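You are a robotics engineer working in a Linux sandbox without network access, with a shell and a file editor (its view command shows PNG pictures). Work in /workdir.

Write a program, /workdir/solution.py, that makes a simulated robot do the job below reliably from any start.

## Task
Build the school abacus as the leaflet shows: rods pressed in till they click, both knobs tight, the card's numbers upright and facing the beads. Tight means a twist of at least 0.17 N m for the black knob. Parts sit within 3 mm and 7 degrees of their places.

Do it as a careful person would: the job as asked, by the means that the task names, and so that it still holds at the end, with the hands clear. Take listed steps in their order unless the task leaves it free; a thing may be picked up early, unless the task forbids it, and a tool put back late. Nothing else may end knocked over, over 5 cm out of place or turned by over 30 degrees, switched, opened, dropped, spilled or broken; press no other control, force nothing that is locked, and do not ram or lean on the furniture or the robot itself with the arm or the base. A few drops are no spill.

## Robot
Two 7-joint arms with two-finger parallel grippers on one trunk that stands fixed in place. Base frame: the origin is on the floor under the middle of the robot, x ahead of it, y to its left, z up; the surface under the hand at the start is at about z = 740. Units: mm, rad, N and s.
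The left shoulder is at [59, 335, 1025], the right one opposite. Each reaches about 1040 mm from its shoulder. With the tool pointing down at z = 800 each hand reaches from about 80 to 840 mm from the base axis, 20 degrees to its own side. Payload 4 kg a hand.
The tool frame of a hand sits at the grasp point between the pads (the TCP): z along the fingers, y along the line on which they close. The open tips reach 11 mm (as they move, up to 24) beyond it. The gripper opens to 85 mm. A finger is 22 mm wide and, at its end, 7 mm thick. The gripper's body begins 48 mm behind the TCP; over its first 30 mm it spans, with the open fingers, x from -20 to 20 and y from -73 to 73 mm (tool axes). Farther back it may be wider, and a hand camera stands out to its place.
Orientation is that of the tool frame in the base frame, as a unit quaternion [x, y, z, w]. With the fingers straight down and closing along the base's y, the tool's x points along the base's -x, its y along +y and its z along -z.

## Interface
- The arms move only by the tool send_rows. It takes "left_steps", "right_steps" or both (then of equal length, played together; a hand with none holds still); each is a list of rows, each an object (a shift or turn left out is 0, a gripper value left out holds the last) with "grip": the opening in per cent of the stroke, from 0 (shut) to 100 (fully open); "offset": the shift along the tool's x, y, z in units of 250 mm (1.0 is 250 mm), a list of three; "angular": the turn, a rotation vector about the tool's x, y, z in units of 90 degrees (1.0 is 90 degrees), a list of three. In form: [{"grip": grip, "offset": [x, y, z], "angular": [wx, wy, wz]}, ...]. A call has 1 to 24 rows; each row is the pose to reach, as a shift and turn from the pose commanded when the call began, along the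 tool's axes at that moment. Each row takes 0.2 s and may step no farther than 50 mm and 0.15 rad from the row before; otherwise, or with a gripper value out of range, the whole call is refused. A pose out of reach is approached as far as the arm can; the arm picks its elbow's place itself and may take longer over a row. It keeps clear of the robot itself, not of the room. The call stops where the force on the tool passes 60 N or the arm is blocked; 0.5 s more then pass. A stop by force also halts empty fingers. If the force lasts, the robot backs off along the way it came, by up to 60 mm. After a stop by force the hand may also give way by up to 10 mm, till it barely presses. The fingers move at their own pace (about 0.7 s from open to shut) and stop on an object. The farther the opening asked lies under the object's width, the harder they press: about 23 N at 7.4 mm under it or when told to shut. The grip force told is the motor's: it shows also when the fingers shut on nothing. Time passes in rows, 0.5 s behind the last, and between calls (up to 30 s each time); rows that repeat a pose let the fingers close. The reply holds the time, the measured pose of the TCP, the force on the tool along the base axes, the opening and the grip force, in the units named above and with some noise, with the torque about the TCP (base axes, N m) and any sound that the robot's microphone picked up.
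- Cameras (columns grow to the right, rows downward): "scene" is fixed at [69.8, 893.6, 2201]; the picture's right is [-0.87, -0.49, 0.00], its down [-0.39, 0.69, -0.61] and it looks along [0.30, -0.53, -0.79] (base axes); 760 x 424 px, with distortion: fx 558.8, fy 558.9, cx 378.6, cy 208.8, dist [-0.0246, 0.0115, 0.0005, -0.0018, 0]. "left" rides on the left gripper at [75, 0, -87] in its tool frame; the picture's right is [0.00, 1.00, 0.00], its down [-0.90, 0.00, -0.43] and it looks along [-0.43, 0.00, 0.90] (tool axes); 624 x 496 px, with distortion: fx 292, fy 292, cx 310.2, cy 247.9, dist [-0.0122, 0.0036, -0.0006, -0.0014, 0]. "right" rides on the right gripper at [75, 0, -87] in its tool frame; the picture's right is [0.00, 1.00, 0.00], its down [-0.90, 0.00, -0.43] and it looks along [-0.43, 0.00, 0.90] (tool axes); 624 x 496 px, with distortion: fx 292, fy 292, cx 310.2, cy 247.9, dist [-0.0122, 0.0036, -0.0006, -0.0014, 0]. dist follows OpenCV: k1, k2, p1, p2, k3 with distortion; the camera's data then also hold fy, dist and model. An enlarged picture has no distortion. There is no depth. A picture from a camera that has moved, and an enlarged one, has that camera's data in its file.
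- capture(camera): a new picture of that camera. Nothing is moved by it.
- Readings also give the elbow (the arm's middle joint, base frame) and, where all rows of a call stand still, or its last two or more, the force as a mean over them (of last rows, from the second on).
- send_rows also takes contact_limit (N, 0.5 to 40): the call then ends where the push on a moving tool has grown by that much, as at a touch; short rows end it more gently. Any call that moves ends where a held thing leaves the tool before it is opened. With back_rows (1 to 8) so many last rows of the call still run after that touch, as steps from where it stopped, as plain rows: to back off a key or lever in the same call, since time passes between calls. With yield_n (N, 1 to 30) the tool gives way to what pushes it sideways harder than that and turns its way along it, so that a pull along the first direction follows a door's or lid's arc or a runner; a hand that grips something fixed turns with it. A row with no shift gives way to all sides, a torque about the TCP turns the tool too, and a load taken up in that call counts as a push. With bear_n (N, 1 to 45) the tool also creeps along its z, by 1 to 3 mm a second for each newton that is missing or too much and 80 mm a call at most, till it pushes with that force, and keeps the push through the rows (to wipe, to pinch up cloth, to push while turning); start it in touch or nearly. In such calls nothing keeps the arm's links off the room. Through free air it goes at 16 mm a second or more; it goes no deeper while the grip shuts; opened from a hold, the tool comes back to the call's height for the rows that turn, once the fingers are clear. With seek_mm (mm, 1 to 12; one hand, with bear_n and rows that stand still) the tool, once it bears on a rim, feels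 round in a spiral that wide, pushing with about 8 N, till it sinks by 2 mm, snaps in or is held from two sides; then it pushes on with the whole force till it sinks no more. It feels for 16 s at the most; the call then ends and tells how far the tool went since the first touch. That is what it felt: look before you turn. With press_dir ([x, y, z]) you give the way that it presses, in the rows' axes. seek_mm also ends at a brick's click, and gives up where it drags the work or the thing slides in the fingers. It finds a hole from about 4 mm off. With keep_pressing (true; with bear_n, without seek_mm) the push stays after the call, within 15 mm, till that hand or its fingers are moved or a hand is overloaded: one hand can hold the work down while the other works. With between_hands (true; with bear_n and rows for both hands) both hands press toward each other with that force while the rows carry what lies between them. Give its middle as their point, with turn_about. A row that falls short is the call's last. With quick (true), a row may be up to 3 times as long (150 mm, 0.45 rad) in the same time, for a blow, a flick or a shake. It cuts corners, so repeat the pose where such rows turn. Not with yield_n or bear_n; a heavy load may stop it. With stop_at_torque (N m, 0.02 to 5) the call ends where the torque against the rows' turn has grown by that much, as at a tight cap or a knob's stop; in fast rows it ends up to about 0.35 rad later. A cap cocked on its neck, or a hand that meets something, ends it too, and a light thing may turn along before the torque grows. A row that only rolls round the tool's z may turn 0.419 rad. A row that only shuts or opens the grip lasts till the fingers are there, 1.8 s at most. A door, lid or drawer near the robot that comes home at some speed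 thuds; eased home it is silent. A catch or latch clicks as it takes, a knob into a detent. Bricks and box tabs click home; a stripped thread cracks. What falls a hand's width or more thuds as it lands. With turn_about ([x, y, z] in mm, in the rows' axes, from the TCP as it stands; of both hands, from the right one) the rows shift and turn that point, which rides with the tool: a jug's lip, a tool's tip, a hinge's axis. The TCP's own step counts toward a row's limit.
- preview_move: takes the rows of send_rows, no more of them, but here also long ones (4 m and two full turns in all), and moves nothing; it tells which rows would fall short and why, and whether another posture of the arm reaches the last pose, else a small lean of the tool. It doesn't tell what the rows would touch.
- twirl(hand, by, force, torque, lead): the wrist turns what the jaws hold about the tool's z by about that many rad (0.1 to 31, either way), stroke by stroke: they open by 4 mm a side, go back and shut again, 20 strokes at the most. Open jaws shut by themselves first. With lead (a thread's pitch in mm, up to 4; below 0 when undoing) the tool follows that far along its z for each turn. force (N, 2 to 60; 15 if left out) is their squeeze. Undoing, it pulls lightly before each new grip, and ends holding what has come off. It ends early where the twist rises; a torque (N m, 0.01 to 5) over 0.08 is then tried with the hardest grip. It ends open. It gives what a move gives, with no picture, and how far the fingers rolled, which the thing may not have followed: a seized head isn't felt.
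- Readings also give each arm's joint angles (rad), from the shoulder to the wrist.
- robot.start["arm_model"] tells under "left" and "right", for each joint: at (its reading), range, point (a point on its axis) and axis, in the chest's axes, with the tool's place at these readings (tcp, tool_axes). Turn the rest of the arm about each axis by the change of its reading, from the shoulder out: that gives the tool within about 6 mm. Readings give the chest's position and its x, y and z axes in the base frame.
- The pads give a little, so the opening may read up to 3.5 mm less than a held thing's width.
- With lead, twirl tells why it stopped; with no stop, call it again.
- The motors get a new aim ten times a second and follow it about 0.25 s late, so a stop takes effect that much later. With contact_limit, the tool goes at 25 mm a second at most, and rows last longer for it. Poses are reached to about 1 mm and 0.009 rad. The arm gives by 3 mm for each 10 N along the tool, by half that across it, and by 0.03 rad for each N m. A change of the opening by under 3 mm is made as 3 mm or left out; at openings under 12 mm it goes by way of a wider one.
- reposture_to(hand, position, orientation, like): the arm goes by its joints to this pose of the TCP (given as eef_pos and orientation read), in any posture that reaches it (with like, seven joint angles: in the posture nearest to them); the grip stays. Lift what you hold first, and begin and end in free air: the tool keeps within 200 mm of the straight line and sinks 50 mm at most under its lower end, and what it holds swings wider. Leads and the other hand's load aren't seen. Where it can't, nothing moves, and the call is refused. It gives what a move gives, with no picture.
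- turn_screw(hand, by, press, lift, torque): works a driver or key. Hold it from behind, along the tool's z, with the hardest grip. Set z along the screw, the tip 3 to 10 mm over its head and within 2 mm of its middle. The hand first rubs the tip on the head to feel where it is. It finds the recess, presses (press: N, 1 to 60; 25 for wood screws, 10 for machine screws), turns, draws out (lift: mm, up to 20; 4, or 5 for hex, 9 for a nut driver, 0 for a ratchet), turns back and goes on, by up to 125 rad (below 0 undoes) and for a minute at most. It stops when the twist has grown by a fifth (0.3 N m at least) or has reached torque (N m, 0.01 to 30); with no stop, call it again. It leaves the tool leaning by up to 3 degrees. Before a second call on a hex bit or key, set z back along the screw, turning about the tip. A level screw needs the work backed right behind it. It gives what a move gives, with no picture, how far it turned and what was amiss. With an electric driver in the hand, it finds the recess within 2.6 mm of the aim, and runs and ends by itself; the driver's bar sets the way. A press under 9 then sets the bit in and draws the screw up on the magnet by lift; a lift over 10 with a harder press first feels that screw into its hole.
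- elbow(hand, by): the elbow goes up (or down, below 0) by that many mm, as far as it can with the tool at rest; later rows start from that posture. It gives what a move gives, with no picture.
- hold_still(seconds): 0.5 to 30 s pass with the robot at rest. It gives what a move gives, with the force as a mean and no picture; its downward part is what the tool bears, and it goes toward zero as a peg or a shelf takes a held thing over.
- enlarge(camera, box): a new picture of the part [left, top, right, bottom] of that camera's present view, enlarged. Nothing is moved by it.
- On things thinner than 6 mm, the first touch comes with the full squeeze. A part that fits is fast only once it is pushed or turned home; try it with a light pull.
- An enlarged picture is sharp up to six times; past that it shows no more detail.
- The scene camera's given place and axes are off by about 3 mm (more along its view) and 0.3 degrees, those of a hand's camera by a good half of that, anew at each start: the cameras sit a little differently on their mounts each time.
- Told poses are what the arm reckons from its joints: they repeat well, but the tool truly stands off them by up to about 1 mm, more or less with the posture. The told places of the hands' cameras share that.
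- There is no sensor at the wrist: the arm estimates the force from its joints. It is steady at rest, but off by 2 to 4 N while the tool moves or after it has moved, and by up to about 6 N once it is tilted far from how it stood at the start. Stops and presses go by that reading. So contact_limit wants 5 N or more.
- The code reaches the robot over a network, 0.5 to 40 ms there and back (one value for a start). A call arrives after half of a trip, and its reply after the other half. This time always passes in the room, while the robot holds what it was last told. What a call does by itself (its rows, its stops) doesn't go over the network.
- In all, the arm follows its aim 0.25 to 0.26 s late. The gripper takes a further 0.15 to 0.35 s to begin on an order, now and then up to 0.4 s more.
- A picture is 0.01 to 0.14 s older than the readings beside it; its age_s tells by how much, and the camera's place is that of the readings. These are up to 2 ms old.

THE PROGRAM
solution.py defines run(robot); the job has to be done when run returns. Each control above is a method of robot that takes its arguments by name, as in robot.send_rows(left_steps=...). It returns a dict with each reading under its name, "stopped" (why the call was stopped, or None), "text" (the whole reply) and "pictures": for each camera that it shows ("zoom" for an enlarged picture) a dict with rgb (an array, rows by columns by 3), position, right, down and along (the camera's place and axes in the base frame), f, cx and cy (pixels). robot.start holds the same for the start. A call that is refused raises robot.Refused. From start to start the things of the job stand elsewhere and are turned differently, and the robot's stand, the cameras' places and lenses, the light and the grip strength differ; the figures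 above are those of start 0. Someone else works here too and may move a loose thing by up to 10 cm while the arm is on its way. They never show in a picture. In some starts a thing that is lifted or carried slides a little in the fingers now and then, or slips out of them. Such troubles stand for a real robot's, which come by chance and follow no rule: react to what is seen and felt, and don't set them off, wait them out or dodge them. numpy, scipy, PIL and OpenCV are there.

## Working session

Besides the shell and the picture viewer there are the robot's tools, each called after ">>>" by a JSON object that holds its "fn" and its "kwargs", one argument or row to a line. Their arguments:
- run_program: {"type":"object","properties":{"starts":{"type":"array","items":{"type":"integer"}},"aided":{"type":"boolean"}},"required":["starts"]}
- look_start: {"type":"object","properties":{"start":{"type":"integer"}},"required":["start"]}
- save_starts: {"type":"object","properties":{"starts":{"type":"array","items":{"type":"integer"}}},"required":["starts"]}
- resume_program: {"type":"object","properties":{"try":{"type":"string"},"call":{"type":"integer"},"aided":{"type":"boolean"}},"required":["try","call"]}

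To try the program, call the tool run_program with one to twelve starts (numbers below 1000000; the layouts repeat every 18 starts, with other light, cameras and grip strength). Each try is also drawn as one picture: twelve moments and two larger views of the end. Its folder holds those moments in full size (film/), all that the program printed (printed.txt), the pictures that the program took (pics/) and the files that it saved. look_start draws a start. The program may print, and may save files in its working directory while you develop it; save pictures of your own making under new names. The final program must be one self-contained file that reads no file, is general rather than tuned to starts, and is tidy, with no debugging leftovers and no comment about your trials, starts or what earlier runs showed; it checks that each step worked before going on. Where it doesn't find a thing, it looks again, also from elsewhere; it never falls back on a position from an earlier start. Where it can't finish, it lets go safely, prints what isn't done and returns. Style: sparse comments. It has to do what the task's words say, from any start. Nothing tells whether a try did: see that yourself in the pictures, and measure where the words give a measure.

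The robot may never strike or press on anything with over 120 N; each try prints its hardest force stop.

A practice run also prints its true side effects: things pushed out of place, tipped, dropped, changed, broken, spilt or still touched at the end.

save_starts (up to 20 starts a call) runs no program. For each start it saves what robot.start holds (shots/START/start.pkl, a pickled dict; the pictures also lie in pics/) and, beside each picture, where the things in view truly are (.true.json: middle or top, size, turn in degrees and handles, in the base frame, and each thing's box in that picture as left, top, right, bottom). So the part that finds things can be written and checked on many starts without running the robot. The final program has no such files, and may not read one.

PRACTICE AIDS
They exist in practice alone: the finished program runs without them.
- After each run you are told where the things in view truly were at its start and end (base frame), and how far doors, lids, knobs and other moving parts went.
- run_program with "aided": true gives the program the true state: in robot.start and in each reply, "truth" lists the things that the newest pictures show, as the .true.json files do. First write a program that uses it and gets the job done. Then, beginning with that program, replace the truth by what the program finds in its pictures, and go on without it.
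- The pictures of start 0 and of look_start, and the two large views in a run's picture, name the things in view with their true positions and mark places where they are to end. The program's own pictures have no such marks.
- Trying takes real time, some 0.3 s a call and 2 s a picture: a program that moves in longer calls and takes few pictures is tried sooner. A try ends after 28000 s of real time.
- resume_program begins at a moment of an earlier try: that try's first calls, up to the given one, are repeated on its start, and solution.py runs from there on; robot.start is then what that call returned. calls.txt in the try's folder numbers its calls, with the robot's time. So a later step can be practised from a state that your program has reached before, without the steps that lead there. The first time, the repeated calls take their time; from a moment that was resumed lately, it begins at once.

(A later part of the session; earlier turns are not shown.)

```bash
cd /workdir && md5sum solution.py final_v27.py && ls && ls runs | tail -30 && wc -l src/*.py
```

```text
dca85e01b2b7e652966d02a2c1355a8a  solution.py
dca85e01b2b7e652966d02a2c1355a8a  final_v27.py
dev.py
dev2.py
devlib.py
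ed.py
exp.py
exp_card.py
exp_drop.py
exp_short.py
exp_slip.py
exp_tw.py
exp_tw2.py
exp_tw3.py
fake.py
final_v26.py
final_v27.py
geo.py
mont.py
old
pics
runs
sheet.py
shots
solution.py
src
start0
t_cal.py
t_card.py
t_cnt.py
t_edge.py
t_far.py
t_far2.py
t_fit.py
t_hold.py
t_knob.py
t_loose.py
t_low.py
t_ov.py
t_rod.py
t_rp.py
t_spot.py
t_sv.py
t_via.py
tl.py
tmp
tr.py
trace.py
032_start120
032_start122
033_start132
033_start133
033_start134
033_start135
033_start136
033_start137
033_start138
033_start139
033_start140
033_start141
033_start142
033_start143
034_start142
035_start142
036_start142
037_start142
038_start144
038_start145
038_start146
038_start147
038_start148
038_start149
038_start150
038_start151
038_start152
038_start153
038_start154
038_start155
  243 src/a_motion.py
  187 src/b_vision.py
  106 src/b_vision2.py
  127 src/b_vision3.py
   68 src/b_vision4.py
   65 src/c_room.py
  291 src/d_bench.py
  202 src/e_plan.py
  483 src/f_job.py
 1772 total
```

```bash
cd /workdir && cat src/e_plan.py
```

```text
# hold: where the part lies in the tool's frame; gap: the opening with which the fingers come.
Grasp = namedtuple("Grasp", "cost arm pose hold gap width")
# above: the pose at which the part meets the rim of its seat; sink: how far the hand goes down from there.
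Plan = namedtuple("Plan", "cost grasp above sink")
LEANS = [angle * DEG for angle in (0, 10, -10, 20, -20, 30, 40, -28, -35, 50)]
ROD_LEANS = np.arange(-35, 66, 5) * DEG
# The tilts (degrees) at which a part rests, from how far off it falls there, and what work is then left.
RESTS = {KNOB: ((0, 28, 0), (90, 18, 7), (180, 28, 14)), BEAD: ((0, 54, 0), (90, 8, 7), (180, 54, 0))}
# How far a long part may slide down in the fingers before it leaves them.
SLIDE = 40.0


def cheapest(options):
    return min((option for option in options if option and option.cost < math.inf),
               key=lambda option: option.cost, default=None)


def feasible(options):
    plan = cheapest(options)
    if plan is None:
        raise Trouble("neither arm reaches the place")
    return plan


class Planner(Bench):
    """Chooses the arm and the hand's poses."""

    def all_yaws(self):
        return self.kit.yaw + np.arange(-225, 226, 15) * DEG

    def grasp(self, arm, thing, relief, lean, yaws, centred=False):
        """The best way to take a bead or knob at this lean, by its rim or by its faces."""
        best = Grasp(math.inf, arm, None, None, None, None)
        for yaw in yaws:
            skew = abs(thing.axis @ heading(yaw + 90 * DEG))
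            if 0.45 < skew < 0.95:
                continue
            width = round(2 * extent(thing.kind, skew))
            tip = tip_reach(width)
            effort = arm.effort(holding(thing.p, yaw, lean, vec(0, 0, tip - 6.5)), 80) + 4 * min(skew, 1 - skew)
            for across, margin in product([0] if centred else [0, -3, 3, -6, 6], (5, 3, 1)):
                cost, gap = effort + abs(across) / 4 + (5 - margin) ** 2 / 6, width + 5 + margin
                if cost < best.cost:
                    pose = holding(thing.p, yaw, lean, vec(across, 0, tip - 6.5))
                    pose = shifted(pose, max(0, 0.7 - relief.room(pose, hand_points(width, gap), margin)) * UP)
                    hold = (thing.p - pose.p) @ tool_axes(yaw, lean)
                    cost += (hold[2] - tip + 6.5) / 1.5
                    if cost < best.cost and tip - hold[2] > 0.3 and abs(hold[0]) < 7.5:
                        best = Grasp(cost, arm, pose, hold, gap, width)
        return best

    def plan_bead(self, thing):
        """From where a bead lies flat straight on to its rod."""
        relief, ahead = self.relief(thing.p, thing), self.relief()
        tip = self.kit.at(0, COLUMNS[thing.kind], ROD_W + 7)
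        drop = ROD_W + 7 - 14 * self.stacks[thing.kind] - 8.5
        plans = []
        for arm, lean in product(self.arms, LEANS[:7]):
            if plans and cheapest(plans).cost < abs(lean) / (20 * DEG):
                continue
            grasp = self.grasp(arm, thing, relief, lean, self.all_yaws())
            for yaw in self.all_yaws() if grasp.pose else ():
                above = holding(tip, yaw, lean, grasp.hold)
                cost = grasp.cost + arm.effort(above, 20) + abs(lean) / (20 * DEG) + abs(yaw - grasp.pose.yaw) / 8
                if cost < math.inf:
                    sink = min(drop, ahead.room(above, hand_points(28, 36), 3) - 3)
                    if sink > 30:
                        plans.append(Plan(cost + (drop - sink) / 20 + 0.5 * (arm in self.parked), grasp, above, sink))
        return cheapest(plans)

    def plan_knob(self, thing, v):
        """From where a knob stands upright straight on to the post at v."""
        relief, plans = self.relief(thing.p, thing), []
        for arm in self.arms:
            grasp = self.grasp(arm, thing, relief, 0.0, self.all_yaws(), centred=True)
            if grasp.pose:
                top = self.kit.at(0, v, STUD_W + 9)
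                above = holding(top, arm.bearing(top) + arm.sign * 20 * DEG, 0.0, grasp.hold)
                plans.append(Plan(grasp.cost + 2 * arm.effort(above, 13), grasp, above, 3.5))
        return cheapest(plans)

    def plan_relay(self, thing, onward):
        """To a free place on the tray, turned so that it lies flat there, or at least nearer to that."""
        relief, options = self.relief(thing.p, thing), []
        near = (vec(0, 12, -12, 24, -24, 36, -36)[:, None] * DEG + math.tau * vec(-1, 0, 1)).ravel()
        ways = [self.all_yaws()] if abs(thing.axis[2]) > LEVEL else [
            wrap(math.atan2(thing.axis[1], thing.axis[0]) + quarter * 90 * DEG) + near for quarter in range(4)]
        for arm, lean, yaws in product(self.arms, LEANS, ways):
            grasp = self.grasp(arm, thing, relief, lean, yaws)
            for down, (rest, basin, work) in product(LEANS if grasp.pose else (), RESTS[shape_of(thing.kind)]):
                axis = tool_axes(0, down) @ (thing.axis @ tool_axes(grasp.pose.yaw, lean))
                topple = (math.acos(np.clip(axis[2], -1, 1)) / DEG - rest) / basin
                if abs(topple) < 1:
                    cost = grasp.cost + 4 * topple ** 2 + work + (abs(lean) + abs(down)) / (50 * DEG)
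                    options.append((cost, grasp, down, axis, rest if work else 0))
        plans = []
        for cost, *option in sorted(options, key=lambda option: option[0])[:40]:
            if not plans or cost < cheapest(plans).cost - 1:
                plan = self.free_place(thing, *option, onward)
                plans += [plan._replace(cost=plan.cost + cost)] if plan else []
        return cheapest(plans)

    def free_place(self, thing, grasp, lean, axis, rest, onward):
        """Where to let go of a held thing at this lean, at which it has that axis while the hand faces along x."""
        arm, relief = grasp.arm, self.relief(None, thing)
        spots = self.kit.at([(u, v, TRAY_W) for u in range(-100, 101, 10) for v in range(-350, 351, 10)])
        spots = spots[relief.height(spots, 32) < spots[:, 2] + 1]
        _, first = np.unique(np.round(self.kit.local(spots) / 40), axis=0, return_index=True)
        skin = hand_points(grasp.width, 42)
        options = []
        for spot, yaw in product(spots[first], self.all_yaws()[::2]):
            pose = holding(spot + (extent(thing.kind, axis[2]) + 1) * UP, yaw, lean, grasp.hold)
            cost = arm.effort(pose, 80) + np.linalg.norm(spot - self.kit.origin) / 300 + abs(yaw - grasp.pose.yaw) / 8
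            options.append((cost, spot, pose))
        barred = set()
        for cost, spot, pose in sorted(options, key=lambda option: option[0]):
            lack = max(0, 0.7 - relief.room(pose, skin, 8)) if cost < math.inf and tuple(spot) not in barred else 99
            if lack < 5:
                facing = wrap(pose.yaw + math.atan2(axis[1], axis[0]))
                after = Thing(thing.kind, spot + extent(thing.kind, math.cos(rest * DEG)) * UP,
                              heading(facing) if rest == 90 else UP)
                yaws = facing + vec(-math.pi, math.pi)
                if rest != 90 and not onward(after):
                    barred.add(tuple(spot))
                elif rest != 90 or any(self.grasp(hand, after, relief, 30 * DEG, yaws).cost < 4 for hand in self.arms):
                    return Plan(cost + lack / 3, grasp, shifted(pose, (lack + 20) * UP), 20)
        return None

    def rod_grasps(self, rod, turn, offsets):
        """Ways to take a lying rod, each with the lean that then tilts it up by turn on the camera's side."""
        relief, options = self.relief(rod.p), []
        for arm, way, turns, after, offset in product(self.arms, (rod.axis, -rod.axis), (-1, 0, 1), ROD_LEANS, offsets):
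            yaw, slant = math.atan2(way[1], way[0]) + turns * math.tau, after - turn
            pose = holding(rod.p + offset * way, yaw, slant + math.asin(way[2]), vec(0, 0, tip_reach(0) - 8))
            effort = arm.effort(pose, 80) if -36 * DEG < pose.lean < 66 * DEG else math.inf
            for gap, margin in ((18, 3), (13, 1)) if effort < math.inf else ():
                lack = max(0, -relief.room(pose, hand_points(6, gap), margin))
                bite = 8 * math.cos(slant) + 11 * abs(math.sin(slant)) - lack * math.hypot(*way[:2])
                if bite > 2.4:
                    hold = (rod.p - pose.p - lack * UP) @ tool_axes(yaw, pose.lean)
                    # The tips come down on the floor, so as to reach under the rod's middle.
                    options.append((Grasp(effort + 3 - margin + 6 / bite, arm,
                                          shifted(pose, max(0, lack - 1.2) * UP), hold, gap, 6), after))
        return options

    def plan_rod(self, rod, colour):
        """From where a rod lies flat straight into its hole: the hand leans over by a right angle on the way."""
        relief, middle, plans = self.relief(), self.kit.at(0, COLUMNS[colour], ROD_HALF), []
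        for up in (1, -1) if rod.axis[2] == 0 else ():
            for (grasp, lean), yaw in product(self.rod_grasps(rod, up * 90 * DEG, up * vec(14, 26)), self.all_yaws()):
                above = holding(middle, yaw, lean, grasp.hold)
                cost = grasp.cost + grasp.arm.effort(above, 60) + abs(yaw - grasp.pose.yaw) / 8
                plans.append(Plan(cost, grasp, above, 13))
        return next((plan for plan in sorted(plans, key=lambda plan: plan.cost)
                     if plan.cost < 7 and relief.room(plan.above, hand_points(17), 6) > 19), None)

    def plan_rod_relay(self, rod, colour):
        """To a free place on the tray from which a rod can be stood up."""
        options = self.rod_grasps(rod, 0, (0, 12, -12, 24, -24, 33, -33, 42, -42))
        if not options:
            return None
        grasp, lean = min(options, key=lambda option: option[0].cost + 4 * abs(option[1]) + abs(option[0].hold[0]) / 15)
        relief, plans = self.relief(), []
        for u, v, yaw in product(range(-105, 126, 15), range(-330, 331, 30), self.all_yaws()[::2]):
            after = Thing("rod", self.kit.at(u, v, TRAY_W + 3), heading(yaw))
            line = after.p + np.outer(np.linspace(-45, 45, 7), after.axis)
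            if relief.height(line, 16).max() < after.p[2] < relief.height(line).min() + 4:
                above = holding(after.p + 20 * UP, yaw, lean, grasp.hold)
                plans.append((Plan(grasp.arm.effort(above, 60) + math.hypot(u, v) / 300, grasp, above, 20), after))
        return next((plan for plan, after in sorted(plans, key=lambda option: option[0].cost) if plan.cost < 7
                     and relief.room(plan.above, hand_points(6, 26), 6) > 12 and self.plan_rod(after, colour)), None)

    def plan_carry(self, source, rim, sink, depth, gap, width, via=None):
        """For a part that is gripped across the kit's u at source, and set in from rim.

        A rod goes by way of the point via and, being round, may be turned.
        """
        def effort(arm, pose, lift):
            return min(arm.effort(pose, lift + SLIDE), arm.effort(pose, lift) + 3)

        relief, hold, plans = self.relief(), vec(0, 0, depth), []
        for arm, side, lean in product(self.arms, (90 * DEG, -90 * DEG), LEANS[:7]):
            pose = holding(source.origin, source.yaw + side, lean, hold)
            cramped = relief.room(pose, hand_points(gap), 3) < 0
            grasp = Grasp(effort(arm, pose, 30) + abs(lean) / (15 * DEG) + 8 * cramped, arm, pose, hold, gap, width)
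            for yaw in [rim.yaw + side] if via is None else self.all_yaws():
                above = holding(rim.origin, yaw, lean, hold)
                cost = grasp.cost + effort(arm, above, 15) + abs(yaw - pose.yaw) / 8
                cost += 0 if via is None else min(arm.effort(above._replace(p=via), SLIDE + 30), 3)
                if cost < math.inf and relief.room(above, hand_points(width + 11), 2) > sink + 2:
                    plans.append(Plan(cost, grasp, above, sink))
        return feasible(plans)

    def plan_touch(self, p):
        """To come down on a point with the shut fingers."""
        hold = vec(0, 3.5, tip_reach(0))
        poses = [(arm, holding(p, arm.bearing(p) - arm.sign * 30 * DEG, lean, hold))
                 for arm in self.arms for lean in (0, 10 * DEG)]
        return feasible(Plan(arm.effort(pose, 20) + 10 * pose.lean + 0.5 * (arm in self.parked),
                             Grasp(0, arm, pose, hold, 0, 0), pose, 0) for arm, pose in poses)
```

```bash
cd /workdir && cat src/f_job.py
```

```text
# load: points on the part, in the tool's frame; home: where it came from, and socket: how deep it stood in there.
Held = namedtuple("Held", "grasp load home socket")


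def spiral(pitch, reach, stretch=1.0):
    """Offsets on a honeycomb, the nearest first; stretch favours the first axis."""
    points = pitch * np.array([(a + b / 2, b * 0.866) for a in range(-9, 10) for b in range(-9, 10)])
    far = np.linalg.norm(points / (stretch, 1), axis=1)
    return points[np.argsort(far, kind="stable")][:np.count_nonzero(far <= reach)]


def grips(arm, width):
    return max(0.7, width - 4.5) < arm.gap < width + 1.5


class Hands(Planner):
    """Taking, carrying and setting in."""

    def __init__(self, robot):
        super().__init__(robot)
        self.held = None

    def attempt(self, what, step, *args):
        for _ in range(8):
            try:
                return step(*args)
            except (Trouble, self.robot.Refused) as trouble:
                print(f"{what}: {trouble}")
                self.put_back()
                self.oriented.clear()
                self.surveyed = False
        raise Trouble(f"{what} did not come off")

    def ready(self, plan):
        """Have the arm that is to do the work find the base."""
        arm = plan.grasp.arm
        self.use(arm)
        if arm not in self.oriented:
            self.orient(arm)
        return arm

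    def take(self, grasp, outline, lift, socket=0.0):
        """Grip a part from the pose over it and lift it; outline: points on the part."""
        arm = grasp.arm
        if not arm.move(grasp.pose, pace=6, contact_limit=6) and arm.lower(grasp.pose.p[2]) > grasp.pose.p[2] + 2.5:
            arm.shunned.append(grasp.pose)
            arm.rise(lift)
            raise Missed("something is in the fingers' way")
        arm.grip(0)
        if not grips(arm, grasp.width):
            arm.shunned += [grasp.pose] * (arm.gap > 0.7)
            arm.grip(grasp.gap)
            arm.rise(lift)
            raise Missed("the grip missed")
        self.held = Held(grasp, (outline - arm.aim.p) @ arm.aim_axes, arm.aim, socket)
        self.left.heard = self.right.heard = ""
        arm.rise(lift, pace=10)
        self.check_grip()

    def check_grip(self):
        grasp = self.held.grasp
        if grasp.arm.gap < 0.7:
            raise Dropped("the part has slipped out of the fingers")
        if not grips(grasp.arm, grasp.width):
            self.held = self.held._replace(grasp=grasp._replace(width=grasp.arm.gap + 1))
            raise Trouble("the part has turned in the fingers")

    def carry(self, goal, slide=0.0):
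        """To slide over the goal: a long part gets that much room under it, as far as the arm reaches.

        Any other part is carried low, for it would roll far if it fell from high up.
        """
        arm, load, low = self.held.grasp.arm, self.held.load, not slide
        while slide and math.inf in [arm.strain(shifted(pose, (slide + 5) * UP)) for pose in (arm.aim, goal)]:
            slide = max(0, slide - 10)
        load = np.concatenate([load, load - slide * arm.aim_axes[2]])
        try:
            self.travel(arm, shifted(goal, slide * UP), load=load, pace=35.0, low=low)
        finally:
            arm.shunned += [self.held.grasp.pose] * arm.fell_short
            self.check_grip()

    def feel_in(self, rim, depth, offsets, enough=None):
        """Lower the held part into its seat; where it lands on the rim, lift it and try next to that place."""
        arm, enough = self.held.grasp.arm, enough or max(depth - 3, depth / 2)
        start, axes = arm.aim, tool_axes(arm.aim.yaw, 0.0)[:, :2]

        def sinks_in(offset):
            arm.move(start._replace(p=start.p + axes @ offset + (arm.aim.p[2] - start.p[2]) * UP))
            level = arm.lower(rim - depth - 3)
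            self.check_grip()
            return level < rim - enough or "snap" in arm.heard

        if sinks_in(offsets[0]):
            return
        # The part may have slid in the fingers, so the rim's height is felt for beside the seat.
        first = arm.p[2]
        arm.rise(depth + 3)
        if sinks_in((0, 6)):
            return
        rim = arm.p[2]
        for offset in offsets[0 if first < rim - enough else 1:]:
            arm.rise(3 + max(0, rim - arm.p[2]))
            if sinks_in(offset):
                return
        raise Trouble("the part does not go in")

    def push_home(self):
        """Press the held rod on till it clicks; the fingers keep it from leaning in its hole."""
        arm = self.held.grasp.arm
        start, room = arm.aim, self.relief().room(arm.aim, hand_points(6), 2) - 1
        for depth, force in ((10, 12), (22, 25)):
            if "snap" not in arm.heard:
                arm.move(shifted(start, -np.clip(room, 0, depth) * UP), pace=1.5, contact_limit=force)

    def set_in(self, plan, offsets, slide, press=False, enough=None):
        """Carry the held part to its seat and leave it there; False if it fell from the fingers before that."""
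        try:
            self.carry(shifted(plan.above, 12 * UP), slide)
            self.feel_in(plan.above.p[2], plan.sink, offsets, enough)
        except Dropped as trouble:
            print(trouble)
            self.release(plan.grasp.gap)
            self.surveyed = False
            return False
        if press:
            self.push_home()
        self.release(plan.grasp.width + 11)
        return True

    def release(self, gap):
        arm, self.held = self.held.grasp.arm, None
        arm.grip(gap)

    def put_back(self):
        """Return what the hand still holds to where it came from, or else set it down where the hand is."""
        if self.held is None:
            return
        grasp, _, home, socket = self.held
        try:
            self.check_grip()
            self.carry(shifted(home, (socket + 15) * UP), SLIDE if socket else 0.0)
            if socket:
                self.feel_in(home.p[2] + socket, socket, spiral(1.5, 5.0))
            else:
                grasp.arm.lower(home.p[2])
        except (Trouble, self.robot.Refused):
            if grasp.arm.gap > 0.7:
                grasp.arm.lower(home.p[2] - socket, pace=4)
        self.release(grasp.gap)
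        grasp.arm.rise(30)

    def feel_height(self, p):
        """How far over the point p the shut fingers come down on something."""
        self.ready(self.plan_touch(p))
        _, grasp, touch, _ = self.plan_touch(p)
        arm = grasp.arm
        self.travel(arm, shifted(touch, 22 * UP), gap=0)
        arm.lower(touch.p[2] + 7)
        height = arm.lower(touch.p[2] - 6, pace=1.2) - touch.p[2]
        arm.rise(20)
        return height

    def pick(self, thing, grasp):
        """Take a bead or knob, if it still lies where it was seen."""
        arm = grasp.arm
        self.travel(arm, shifted(grasp.pose, 35 * UP), gap=grasp.gap)
        seen, score = track(arm.look(thing.p + 26 * circle(8)), thing)
        if score < 0.15 or np.linalg.norm(seen - thing.p) > 4:
            raise Trouble("the part is no longer where it was")
        self.take(grasp, thing.p + box_points(*[(-14, 14)] * 3, 7), 25)
        self.forget(thing)

    def fetch(self, kind, direct):
        """Take up a bead or knob so that it can go straight to its place; the plan for that."""
        def outlook(thing):
            floor = min(self.relief(thing.p, thing).height(thing.p), self.kit.origin[2] + TRAY_W)
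            plan = direct(Thing(kind, vec(*thing.p[:2], floor + extent(kind, 1.0)), UP))
            return (plan.cost, plan.grasp.arm, thing) if plan else (50, self.nearer(thing.p), thing)

        thing = None
        for _ in range(10):
            _, arm, thing = min(map(outlook, [thing] if thing else self.known(kind)), key=lambda option: option[0])
            thing = self.inspect(arm, thing)
            if thing is None:
                continue
            neighbours = [other for other in self.loose[:-1] if np.linalg.norm(other.p - thing.p) < 65]
            plan = direct(thing) if thing.axis[2] > LEVEL else None
            if plan is None:
                neighbours = [other if other.axis is not None else self.inspect(arm, other) for other in neighbours]
                plan = direct(thing) if thing.axis[2] > LEVEL else None
            if plan is not None:
                self.ready(plan)
                plan = direct(thing) or plan
                self.pick(thing, plan.grasp)
                return plan
            thing = self.relay(thing, direct) or self.clear_away(neighbours)
        raise Trouble("no such part could be taken")

    def clear_away(self, things):
        if not any(thing and self.relay(thing, lambda after: True) for thing in things):
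            raise Trouble("there is no room to take the part")

    def relay(self, thing, onward):
        """Lay a thing down at a better place; None if there is no way to."""
        plan = self.plan_relay(thing, onward)
        if plan is None:
            return None
        self.pick(thing, plan.grasp)
        self.loose.append(Thing(thing.kind, self.lay_down(plan, 42), None))
        return self.loose[-1]

    def lay_down(self, plan, gap):
        """Leave the held part on the tray; where it was let go."""
        arm = plan.grasp.arm
        self.carry(plan.above)
        arm.lower(plan.above.p[2] - plan.sink, pace=4)
        self.check_grip()
        place = arm.p + arm.axes @ plan.grasp.hold
        self.release(gap)
        arm.rise(25, pace=10)
        return place


class Job(Hands):
    """The steps of the leaflet."""

    def __init__(self, robot):
        super().__init__(robot)
        self.holder = None
        self.clicked = set()
        self.last_plan = None

    def set_up(self):
        self.look_for_kit()
        for arm in (self.right, self.left):
            self.calibrate(arm)
        self.survey_table()

    def stand_rod(self, colour):
        astray = len(self.rods) + len(self.spare_rods) < len(COLUMNS)
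        rod = self.find_rod() if astray else None
        plan = self.take_spare_rod(colour) if rod is None else self.take_lying_rod(rod, colour)
        if self.set_in(plan, spiral(1.1, 2.3, 1.5), SLIDE, press=True):
            plan.grasp.arm.rise(65)
        elif self.feel_height(self.kit.at(0, COLUMNS[colour], ROD_W)) < -4:
            raise Trouble("the rod is not in its hole")
        if any("snap" in arm.heard for arm in self.arms):
            self.clicked.add(colour)
        self.rods.add(colour)
        self.spare_rods = HOLDER_HOLES[:4 - len(self.rods)]
        self.oriented.clear()

    def take_spare_rod(self, colour):
        def plan_of():
            holder = self.holder or Kit(self.kit.at(HOLDER), self.kit.yaw)
            return self.plan_carry(Kit(holder.at(0.7, hole, 32), holder.yaw),
                                   Kit(self.kit.at(0, COLUMNS[colour], 58), self.kit.yaw), 13, 0, 26, 6, via)

        # The way leads behind the post, not over the narrow gap in front of the base.
        via = self.kit.at(45, -150, 70)
        self.spare_rods = HOLDER_HOLES[:4 - len(self.rods)]
        hole = self.spare_rods[-1]
        arm = self.ready(plan_of())
        if self.holder is None:
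            spots = self.kit.at(box_points((-22, 22), (-92, 92), (1, 2), 200) + HOLDER)
            self.holder = self.search(arm, spots, lambda view: find_holder(view, self.kit), "the rods' holder",
                                      near=220, tilt=2 * DEG)
        plan = plan_of()
        self.travel(plan.grasp.arm, shifted(plan.grasp.pose, 65 * UP), gap=plan.grasp.gap)
        try:
            self.take(plan.grasp, self.holder.at(box_points((-4, 4), (hole - 4, hole + 4), (-26, 66), 8)), 34, 26)
        except Missed:
            self.spare_rods = self.spare_rods[:-1]
            raise
        if plan.grasp.arm.effort(plan.above._replace(p=via), SLIDE + 30) < 3:
            self.carry(plan.above._replace(p=via), SLIDE)
        return plan

    def take_lying_rod(self, rod, colour):
        """Take up a rod that has fallen, after laying it at a better place if need be."""
        for _ in range(3):
            direct = self.plan_rod(rod, colour)
            if direct is not None:
                self.ready(direct)
            plan = (self.plan_rod(rod, colour) or direct) if direct else self.plan_rod_relay(rod, colour)
            if plan is None:
                break
            arm = plan.grasp.arm
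            self.travel(arm, shifted(plan.grasp.pose, 30 * UP), gap=plan.grasp.gap)
            self.take(plan.grasp, rod.p + np.outer(np.linspace(-50, 50, 21), rod.axis) - 3 * UP, 25)
            if direct is not None:
                return plan
            rod = self.inspect_rod(Thing("rod", self.lay_down(plan, 26), heading(plan.above.yaw)))
            if rod is None:
                break
        raise Trouble("the fallen rod cannot be taken up")

    def press_rod(self, colour):
        """With a fingertip, unless it has clicked in the grip."""
        if colour in self.clicked:
            return
        self.ready(self.plan_touch(self.kit.at(0, COLUMNS[colour], ROD_W)))
        _, grasp, touch, _ = self.plan_touch(self.kit.at(0, COLUMNS[colour], ROD_W))
        arm, above = grasp.arm, shifted(touch, 7 * UP)
        self.travel(arm, above, gap=0)
        arm.heard = ""
        for force in (20, 40):
            # The arm gives like a spring.
            arm.move(shifted(touch, -(4 + 0.75 * force) * UP), pace=2.5, contact_limit=force)
            arm.move(above)
            if "snap" in arm.heard:
                self.clicked.add(colour)
                return
        raise Trouble("the rod has not clicked")

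    def count(self, colour, arm):
        spots = np.concatenate([self.kit.at(0, COLUMNS[colour], 14 * k) + 22 * circle(8) for k in (1, BEADS[colour])])
        # Seen from the back, the label behind the stack would pass for one more bead.
        sides = [heading(self.kit.yaw + turn * DEG) for turn in (180, 150, 210, 125, 235)]
        view = self.look_at(arm, spots, near=160, tilt=36 * DEG, sides=sides)
        self.stacks[colour] = count_beads(view, self.kit, colour)

    def thread_bead(self, colour, count):
        if not self.surveyed:
            self.count(colour, self.nearer(self.kit.at(0, COLUMNS[colour], 0)))
        if self.stacks[colour] >= count:
            return
        plan = self.fetch(colour, self.plan_bead)
        arm = plan.grasp.arm
        self.carry(shifted(plan.above, 13 * UP))
        self.feel_in(plan.above.p[2], 14, spiral(2.0, 3.0, 1.5))
        arm.lower(plan.above.p[2] - plan.sink, pace=4)
        self.release(36)
        self.stacks[colour] += 1
        arm.move(shifted(plan.above, 10 * UP), pace=25)
        self.count(colour, arm)
        if self.stacks[colour] < count:
            raise Trouble("the bead is not on its rod")

    def fit_rail(self):
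        if not self.rail_on:
            self.set_rail_on()
        height = self.feel_height(self.kit.at(0, 0, RAIL_W))
        self.rail_on = height > -4
        if not -4 < height < 2.5:
            raise Trouble("the rail does not lie on its posts")

    def set_rail_on(self):
        def plan_of():
            return self.plan_carry(Kit(rail.at(0, 0, -5), rail.yaw),
                                   Kit(self.kit.at(0, 0, STUD_W + 5), self.kit.yaw), 20, 14, 40, 22)

        rail = Kit(self.kit.at(RAIL_REST), self.kit.yaw)
        self.oriented.clear()
        arm = self.ready(plan_of())
        spots = rail.at(box_points((-16, 16), (-134, 134), (1, 2), 300))
        rail = self.search(arm, spots, lambda view: find_rail(view, rail), "the rail", near=200, tilt=8 * DEG)
        plan = plan_of()
        self.travel(plan.grasp.arm, shifted(plan.grasp.pose, 30 * UP), gap=plan.grasp.gap)
        self.take(plan.grasp, rail.at(box_points((-11, 11), (-132, 132), (-10, 0), 8)), 20)
        self.set_in(plan, spiral(1.5, 3.0, 1.3), 15)
        self.rail_on = True
        plan.grasp.arm.rise(30)

    def screw_knob(self, v):
        if v not in self.knobs:
            self.oriented.clear()
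            plan = self.fetch("knob", lambda thing: self.plan_knob(thing, v))
            self.carry(shifted(plan.above, 12 * UP))
            # The stud enters so little that the rim's height always has to be felt.
            self.feel_in(plan.above.p[2] - 4, plan.sink, spiral(1.2, 2.6, 1.3))
            self.last_plan, self.held = plan._replace(above=plan.grasp.arm.aim), None
            self.knobs.add(v)
        self.tighten(self.last_plan)
        height = self.feel_height(self.kit.at(0, v, KNOB_W))
        if height < -4:
            self.knobs.remove(v)
        if not -4 < height < 2.5:
            raise Trouble("the knob is not down on the rail")

    def tighten(self, plan):
        arm, pose = plan.grasp.arm, plan.above
        if np.linalg.norm(arm.aim.p - pose.p) > 1:
            self.travel(arm, shifted(pose, 30 * UP), gap=40)
            arm.move(pose, pace=4, contact_limit=6)
            arm.twirl(-6)
        for _ in range(7):
            # The wrist's estimate of the twist is coarse, hence the wide margin.
            tight = arm.twirl(31, force=15, torque=2.7 * TIGHT) > 2 * TIGHT
            if tight or arm.gap < 20:
                break
            arm.move(Pose(vec(*pose.p[:2], max(arm.aim.p[2], pose.p[2] - 7)), arm.aim.yaw, 0.0))
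        there = arm.gap > 20
        arm.rise(30, gap=45)
        if there and not tight:
            raise Trouble("the knob does not come tight")

    def look_at_card(self, arm, foot):
        """The middle of the card's row of numbers in the kit's frame, and the row's slope."""
        near = Kit(self.kit.at(foot) + FIELDS_W * UP, self.kit.yaw)
        spots = near.at(box_points((-18, -16), (-100, 100), (-18, 18), 300))
        middle, slope = self.search(arm, spots, lambda view: find_card(view, near), "the card", near=170,
                                    tilt=25 * DEG, sides=[-heading(near.yaw)])
        return *self.kit.local(middle), slope

    def plan_card(self, fields):
        source = Kit(vec(*fields[:2], self.kit.origin[2] + TRAY_W + 107), self.kit.yaw)
        return self.plan_carry(source, Kit(self.kit.at(SLOT_U, 0, 107), self.kit.yaw), -SLOT_W, 0, 34, 3)

    def insert_card(self):
        if self.card != "fitted":
            self.set_card_in()
        arm, pose, slide = self.last_plan.grasp.arm, shifted(self.last_plan.above, 10 * UP), 0.0
        for _ in range(10):
            self.steady_card(arm, pose, slide)
            try:
                u, v, w, slope = self.look_at_card(arm, (SLOT_U, 0, SLOT_W))
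            except Trouble:
                self.card = "at rest"
                raise
            # A card that slopes rests with one end on the slot's end.
            slide = -(v + FIELDS_W * slope) if abs(slope) > 0.04 else 0.0
            if abs(u + 1.5 - SLOT_U) > 4:
                pose = shifted(pose, math.copysign(0.5, SLOT_U - u) * heading(self.kit.yaw))
            elif not slide:
                break
        if abs(v) > 3.5 or abs(w - FIELDS_W - SLOT_W) > 3:
            raise Trouble("the card is not down in its slot")

    def set_card_in(self):
        self.oriented.clear()
        arm = self.ready(self.plan_card(self.kit.at(CARD_REST)))
        u, v, *_ = self.look_at_card(arm, CARD_REST)
        # The card leans in its stand, and comes upright in the grip.
        middle = self.kit.at(np.clip(CARD_REST[0], u + 1.5 - CARD_LEAN, u + 1.5 + CARD_LEAN), v, TRAY_W)
        self.last_plan = plan = self.plan_card(middle)
        self.travel(plan.grasp.arm, shifted(plan.grasp.pose, 60 * UP), gap=plan.grasp.gap)
        self.take(plan.grasp, Kit(middle, self.kit.yaw).at(box_points((-3, 3), (-95, 95), (0, 125), 8)), 24, 16)
        self.card = "in hand"
        try:
            self.set_in(plan, spiral(1.2, 3.0), SLIDE, enough=3)
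            self.card = "fitted"
        finally:
            self.card = "at rest" if self.card == "in hand" else self.card

    def steady_card(self, arm, pose, slide):
        """The card has play in its slot: slide it along by so much, and bring it upright between loose fingers."""
        if np.linalg.norm((arm.p - pose.p)[:2]) > 5:
            self.travel(arm, shifted(pose, 35 * UP), gap=38)
        arm.move(pose, pace=8)
        if slide:
            arm.grip(0)
            arm.move(shifted(pose, self.kit.axes @ (0, slide, 1.5)), pace=2, contact_limit=6)
            arm.grip(14)
        arm.grip(5.5)
        arm.rise(0, dwell=6)
        arm.rise(30, pace=4)


def run(robot):
    job = Job(robot)
    steps = [("finding the kit", job.set_up)]
    steps += [(f"standing the {colour} column's rod", job.stand_rod, colour) for colour in COLUMNS]
    steps += [(f"pressing in the {colour} column's rod", job.press_rod, colour) for colour in reversed(COLUMNS)]
    steps += [(f"threading {colour} bead {k + 1}", job.thread_bead, colour, k + 1)
              for colour, count in BEADS.items() for k in range(count)]
    steps += [("fitting the top rail", job.fit_rail)]
    steps += [(f"tightening the {side} knob", job.screw_knob, v) for side, v in zip(("right", "left"), POSTS)]
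    steps += [("standing the card in its slot", job.insert_card)]
    try:
        while steps:
            job.attempt(*steps[0])
            steps.pop(0)
    except (Trouble, robot.Refused):
        print("Not done: " + "; ".join(step[0] for step in steps))
    for arm in job.arms if job.kit else ():
        try:
            job.park(arm)
        except (Trouble, robot.Refused):
            print(f"The {arm.side} hand is not back at rest")
```

```bash
cd /workdir && cat src/a_motion.py src/c_room.py
```

```text
"""Builds the school abacus in the leaflet's order: rods, beads, top rail, knobs, number card."""
import math
import re
from collections import namedtuple
from functools import lru_cache
from itertools import product

import cv2
import numpy as np
from scipy.ndimage import maximum_filter1d
from scipy.optimize import least_squares
from scipy.spatial.transform import Rotation

UP = np.array([0.0, 0.0, 1.0])
DEG = math.pi / 180

# Robot
WRIST_BACK, REACH = 309.5, 712.0
STROKE = 85.0
CLEAR_OF_FINGERS = 0.12

# yaw: the bearing of the camera's side of the tool; lean > 0 tips the fingers toward that side.
Pose = namedtuple("Pose", "p yaw lean")


class Trouble(Exception):
    """A step did not come off."""


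class Missed(Trouble):
    """The fingers did not find the part."""


class Dropped(Trouble):
    """The part has left the fingers."""


def vec(*values):
    return np.array(values, float)


def unit(v):
    return v / np.linalg.norm(v, axis=-1, keepdims=True)


def wrap(angle):
    return (angle + math.pi) % math.tau - math.pi


def heading(yaw):
    return vec(math.cos(yaw), math.sin(yaw), 0)


def circle(count):
    angles = np.arange(count) * math.tau / count
    return np.column_stack([np.cos(angles), np.sin(angles), np.zeros(count)])


def tool_axes(yaw, lean):
    ahead = heading(yaw)
    x = math.cos(lean) * ahead + math.sin(lean) * UP
    z = math.sin(lean) * ahead - math.cos(lean) * UP
    return np.column_stack([x, np.cross(z, x), z])


def shifted(pose, shift):
    return pose._replace(p=pose.p + shift)


def holding(p, yaw, lean, hold):
    """The pose at which the point hold of the tool lies at p."""
    return Pose(p - tool_axes(yaw, lean) @ hold, yaw, lean)


def between(first, last, step, turn):
    angle = math.hypot(last.yaw - first.yaw, last.lean - first.lean)
    count = max(1, math.ceil(max(np.linalg.norm(last.p - first.p) / step, angle / turn)))
    return [Pose(*(a + (b - a) * k / count for a, b in zip(first, last))) for k in range(count + 1)]


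def tip_reach(gap):
    return float(np.interp(gap, [0, 20, 28, 35, 45, 60, 85], [24, 24, 23.6, 22.8, 21.5, 18.6, 11]))


class Arm:
    """One arm; it keeps track of the commanded pose, from which all rows count."""

    def __init__(self, robot, side):
        self.robot, self.side = robot, side
        self.sign = 1 if side == "left" else -1
        chest = np.array(robot.start["chest position"])
        self.shoulder = chest + robot.start["arm_model"][side]["point"][1]
        self.heard = ""
        self.kit = None
        self.shunned = []
        self.read(robot.start)
        self.resync()
        picture = robot.start["pictures"][side]
        self.white = white_of(picture)
        self.eye_turn, self.eye_shift = np.eye(3), np.zeros(3)
        self.lens = View(picture, self.white)
        self.eye_at, self.eye_axes = (self.lens.eye - self.p) @ self.axes, self.lens.axes @ self.axes

    def read(self, reply):
        self.reply = reply
        self.p = np.array(reply[self.side + "_eef_pos"], float)
        self.axes = Rotation.from_quat(reply[self.side + "_orientation"]).as_matrix()
        self.force = np.array(reply[self.side + "_contact_force"], float)
        self.gap = reply[self.side + "_finger_gap"]
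        self.joints = reply[self.side + "_joint angles"]
        self.fell_short = "out of reach" in reply["text"]
        self.heard += "".join(s for s in reply["text"].splitlines() if s.startswith("heard"))
        return reply

    def resync(self):
        y, z = self.axes[:, 1], self.axes[:, 2]
        yaw = math.atan2(y[0], -y[1])
        # The last joint tells which way round the wrist is wound.
        wound = self.bearing(self.p) - self.sign * self.joints[6]
        self.aim = Pose(self.p.copy(), wound + wrap(yaw - wound), math.atan2(z @ heading(yaw), -z[2]))
        self.aim_axes = self.axes.copy()
        self.samples = 1

    def bearing(self, p):
        return math.atan2(p[1] - self.shoulder[1], p[0] - self.shoulder[0])

    def strain(self, pose, slack=False):
        """How awkward a pose is for the arm; infinite where it is out of reach."""
        fingers = tool_axes(pose.yaw, pose.lean)[:, 2]
        bearing = self.bearing(pose.p)
        stretch = np.linalg.norm(pose.p - WRIST_BACK * fingers - self.shoulder)
        inward = -self.sign * (pose.yaw - bearing) / DEG
        outward = fingers @ heading(bearing)
        folded = np.interp(stretch, [450, 600, REACH], [0.75, 0.55, 0.25])
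        if not (250 < stretch < REACH + 8 * slack and -125 - 10 * slack < inward < 178 + 15 * slack
                and outward > -folded - 0.08 * slack):
            return math.inf
        failures = sum(abs(pose.yaw - other.yaw) + 3 * abs(pose.lean - other.lean) < 0.45
                       and np.linalg.norm(pose.p - other.p) < 50 for other in self.shunned)
        return (max(0, stretch - 670) / 30 + max(0, abs(inward - 20) - 90) / 40
                + 3 * max(0, -outward - 0.15) + 4 * max(0, outward - 0.55) + 5 * failures)

    def effort(self, pose, lift):
        """The strain of working at a pose and of rising from it."""
        return max(self.strain(pose), self.strain(shifted(pose, lift * UP)))

    def pixels(self, points, pose):
        """Where the points would lie in the picture from a pose, and whether they would all show."""
        sights = ((np.atleast_2d(points) - pose.p) @ tool_axes(pose.yaw, pose.lean) - self.eye_at) @ self.eye_axes.T
        flat = sights[:, :2] / np.maximum(sights[:, 2:], 1.0)
        shown = (np.abs(flat[:, 0]) < 0.95) & (flat[:, 1] > -0.75) & (flat[:, 1] < CLEAR_OF_FINGERS)
        return flat * self.lens.f + self.lens.K[:2, 2], bool(shown.all())

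    def look(self, points=None):
        """A picture from the hand, enlarged to the points."""
        if points is None:
            picture = self.robot.capture(camera=self.side)["pictures"][self.side]
        else:
            pixels, _ = self.pixels(points, self.aim)
            size = vec(self.lens.width, self.lens.height)
            low, high = pixels.min(axis=0), pixels.max(axis=0)
            half = size * np.clip(((high - low) / size).max(), 1 / 6, 1) / 2
            middle = np.clip((low + high) / 2, half, size - half)
            box = [int(round(x)) for x in (*(middle - half), *(middle + half))]
            picture = self.robot.enlarge(camera=self.side, box=box)["pictures"]["zoom"]
        return View(picture, self.white, self.eye_turn, self.eye_shift)

    def row(self, pose, gap=None):
        turn = Rotation.from_matrix(self.aim_axes.T @ tool_axes(pose.yaw, pose.lean)).as_rotvec()
        row = {"offset": (self.aim_axes.T @ (pose.p - self.aim.p) / 250).tolist(),
               "angular": (turn / (90 * DEG)).tolist()}
        if gap is not None:
            row["grip"] = float(np.clip(100 * gap / STROKE, 0, 100))
        return row

    def move(self, *goals, pace=40.0, gap=None, dwell=0, **options):
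        """Go through the goals on straight lines; False if the arm was stopped or fell short."""
        path, last = [], self.aim
        for goal in goals:
            path += between(last, goal, pace, 0.125)[1:]
            if goal is not goals[-1]:
                path.append(goal)
            last = goal
        path += [last] * dwell
        while path:
            part, path, begin = path[:24], path[24:], self.aim
            rows = [self.row(pose, gap) for pose in part]
            reply = self.read(self.robot.send_rows(**{self.side + "_steps": rows}, **options))
            if reply["stopped"] or self.fell_short:
                self.resync()
                return False
            self.aim, self.aim_axes = part[-1], tool_axes(part[-1].yaw, part[-1].lean)
            if np.linalg.norm(self.force) < 5 and np.linalg.norm(self.aim.p - begin.p) > 3:
                self.trim()
        return True

    def trim(self):
        """In free air the measured pose scatters round the commanded one."""
        self.samples = 1 if np.linalg.norm(self.p - self.aim.p) > 2.5 else min(self.samples + 1, 8)
        turn = Rotation.from_matrix(self.axes @ self.aim_axes.T).as_rotvec()
        self.aim = shifted(self.aim, (self.p - self.aim.p) / self.samples)
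        self.aim_axes = Rotation.from_rotvec(turn / self.samples).as_matrix() @ self.aim_axes

    def grip(self, gap):
        rows = [{"grip": float(np.clip(100 * gap / STROKE, 0, 100))}]
        self.read(self.robot.send_rows(**{self.side + "_steps": rows}))

    def rise(self, by, **options):
        return self.move(shifted(self.aim, by * UP), **options)

    def lower(self, z, pace=2.0):
        """Sink gently to the height z or till a touch that repeats; the height reached."""
        for _ in range(12):
            before = self.p[2]
            if self.move(shifted(self.aim, (z - self.aim.p[2]) * UP), pace=pace, contact_limit=6) \
                    or before - self.p[2] < 1.0 or "left the tool" in self.reply["text"]:
                break
            pace = 1.2
        return self.p[2]

    def twirl(self, by, **options):
        """Turn a knob on its thread; the twist that stopped it, or 0."""
        reply = self.read(self.robot.twirl(hand=self.side, by=by, lead=math.copysign(PITCH, by), **options))
        self.resync()
        if "twist at the wrist rose" in reply["text"]:
            return options.get("torque", 0.0)
        slip = re.search(r"at about ([\d.]+) N m", reply["text"])
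        return float(slip[1]) if slip else 0.0

    def tangled(self):
        return self.joints[1] < -0.45 or self.joints[5] < 0

    def reposture(self, p):
        """By the joints to p, with the elbow up and the wrist unwound; False if there is no such way."""
        bearing = self.bearing(p)
        orientation = Rotation.from_matrix(tool_axes(bearing, 0.0)).as_quat()
        try:
            self.read(self.robot.reposture_to(hand=self.side, position=p.tolist(), orientation=orientation.tolist(),
                                              like=[-self.sign * bearing, 0.4, 0, 1.5, 0, 1.2, 0]))
        except self.robot.Refused:
            return False
        self.resync()
        return True


def box_points(x, y, z, step):
    grid = np.stack(np.meshgrid(*(np.linspace(a, b, math.ceil((b - a) / step) + 1) for a, b in (x, y, z))), axis=-1)
    grid = grid.reshape(-1, 3)
    return grid[((grid == grid.min(axis=0)) | (grid == grid.max(axis=0))).any(axis=1)]


@lru_cache(maxsize=None)
def hand_points(*gaps):
    """The hand's skin in the tool's frame, with the fingers at each of these openings."""
    half = [box_points((-21, 21), (0, 48), (-100, -47), 7),
            box_points((-12, 12), (48, 72), (-100, -62), 7),
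            box_points((-56, -30), (0, 21), (-126, -79), 7),
            box_points((30, 104), (0, 24), (-168, -81), 7)]
    ring = np.linspace(-90, 90, 21) * DEG
    half += [np.column_stack([46 * np.sin(ring), 46 * np.cos(ring), np.full(21, z)]) for z in range(-250, -90, 15)]
    for gap in gaps:
        inner, tip = gap / 2, tip_reach(gap)
        half += [box_points((-11, 11), (inner, inner + 7.5), (tip - 8, tip), 3),
                 box_points((-11, 11), (inner, inner + 13.5), (tip - 42, tip - 6.5), 4),
                 box_points((-14, 14), (inner + 6, inner + 33), (tip - 60, tip - 41), 5),
                 box_points((-20, 20), (inner, inner + 22), (-50, tip - 58), 5)]
        half += [box_points((-9, 9), (y - 8, y), (z - 4, z), 5)
                 for y, z in np.linspace((inner + 33, tip - 44), (70, -62), 8)]
    half = np.concatenate(half)
    return np.concatenate([half, half * (1, -1, 1)])


class Relief:
    """The height of everything on the table, on a millimetre grid in the kit's frame."""
    LOW, SIZE = vec(-320, -700), (760, 1400)

    def __init__(self, kit, blocks, discs, open_to):
        self.kit, self.grown = kit, {}
        # Behind the tray stands the leaflet, leaning back.
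        behind = np.clip(np.arange(self.SIZE[0]) + self.LOW[0] - open_to, 0, 130)
        self.top = np.repeat((TABLE_W + 2.1 * behind)[:, None], self.SIZE[1], axis=1).astype(np.float32)
        shapes = [(np.array(list(product(u, v)))[[0, 1, 3, 2]], w) for u, v, w in blocks]
        shapes += [(vec(u, v) + radius * circle(16)[:, :2], w) for u, v, radius, w in discs]
        for outline, w in sorted(shapes, key=lambda shape: shape[1]):
            cv2.fillConvexPoly(self.top, np.round((outline - self.LOW)[:, ::-1]).astype(np.int32), float(w))

    def height(self, points, margin=0):
        if margin not in self.grown:
            self.grown[margin] = cv2.dilate(self.top, disc(margin))
        cells = np.round(self.kit.local(points)[..., :2] - self.LOW).astype(int)
        cells = np.clip(cells, 0, np.array(self.SIZE) - 1)
        return self.kit.origin[2] + self.grown[margin][cells[..., 0], cells[..., 1]]

    def floors(self, p):
        """The heights on which a part near p may lie."""
        around = self.height(p + 7 * circle(12)) - self.kit.origin[2]
        return [self.kit.origin[2] + w for w in FLOORS if (np.abs(around - w) < 0.01).any()]

    def room(self, pose, skin, margin):
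        """How far the hand could sink from a pose, keeping that margin at its sides."""
        points = pose.p + skin @ tool_axes(pose.yaw, pose.lean).T
        return float((points[:, 2] - self.height(points, margin)).min())

    def sees(self, eye, points, margin=1):
        """The share of the points that nothing hides."""
        steps = np.arange(4.0, 200.0, 2.0)[:, None, None]
        lines = points + steps * unit(eye - points)
        return float((lines[..., 2] > self.height(lines, margin)).all(axis=0).mean())
```

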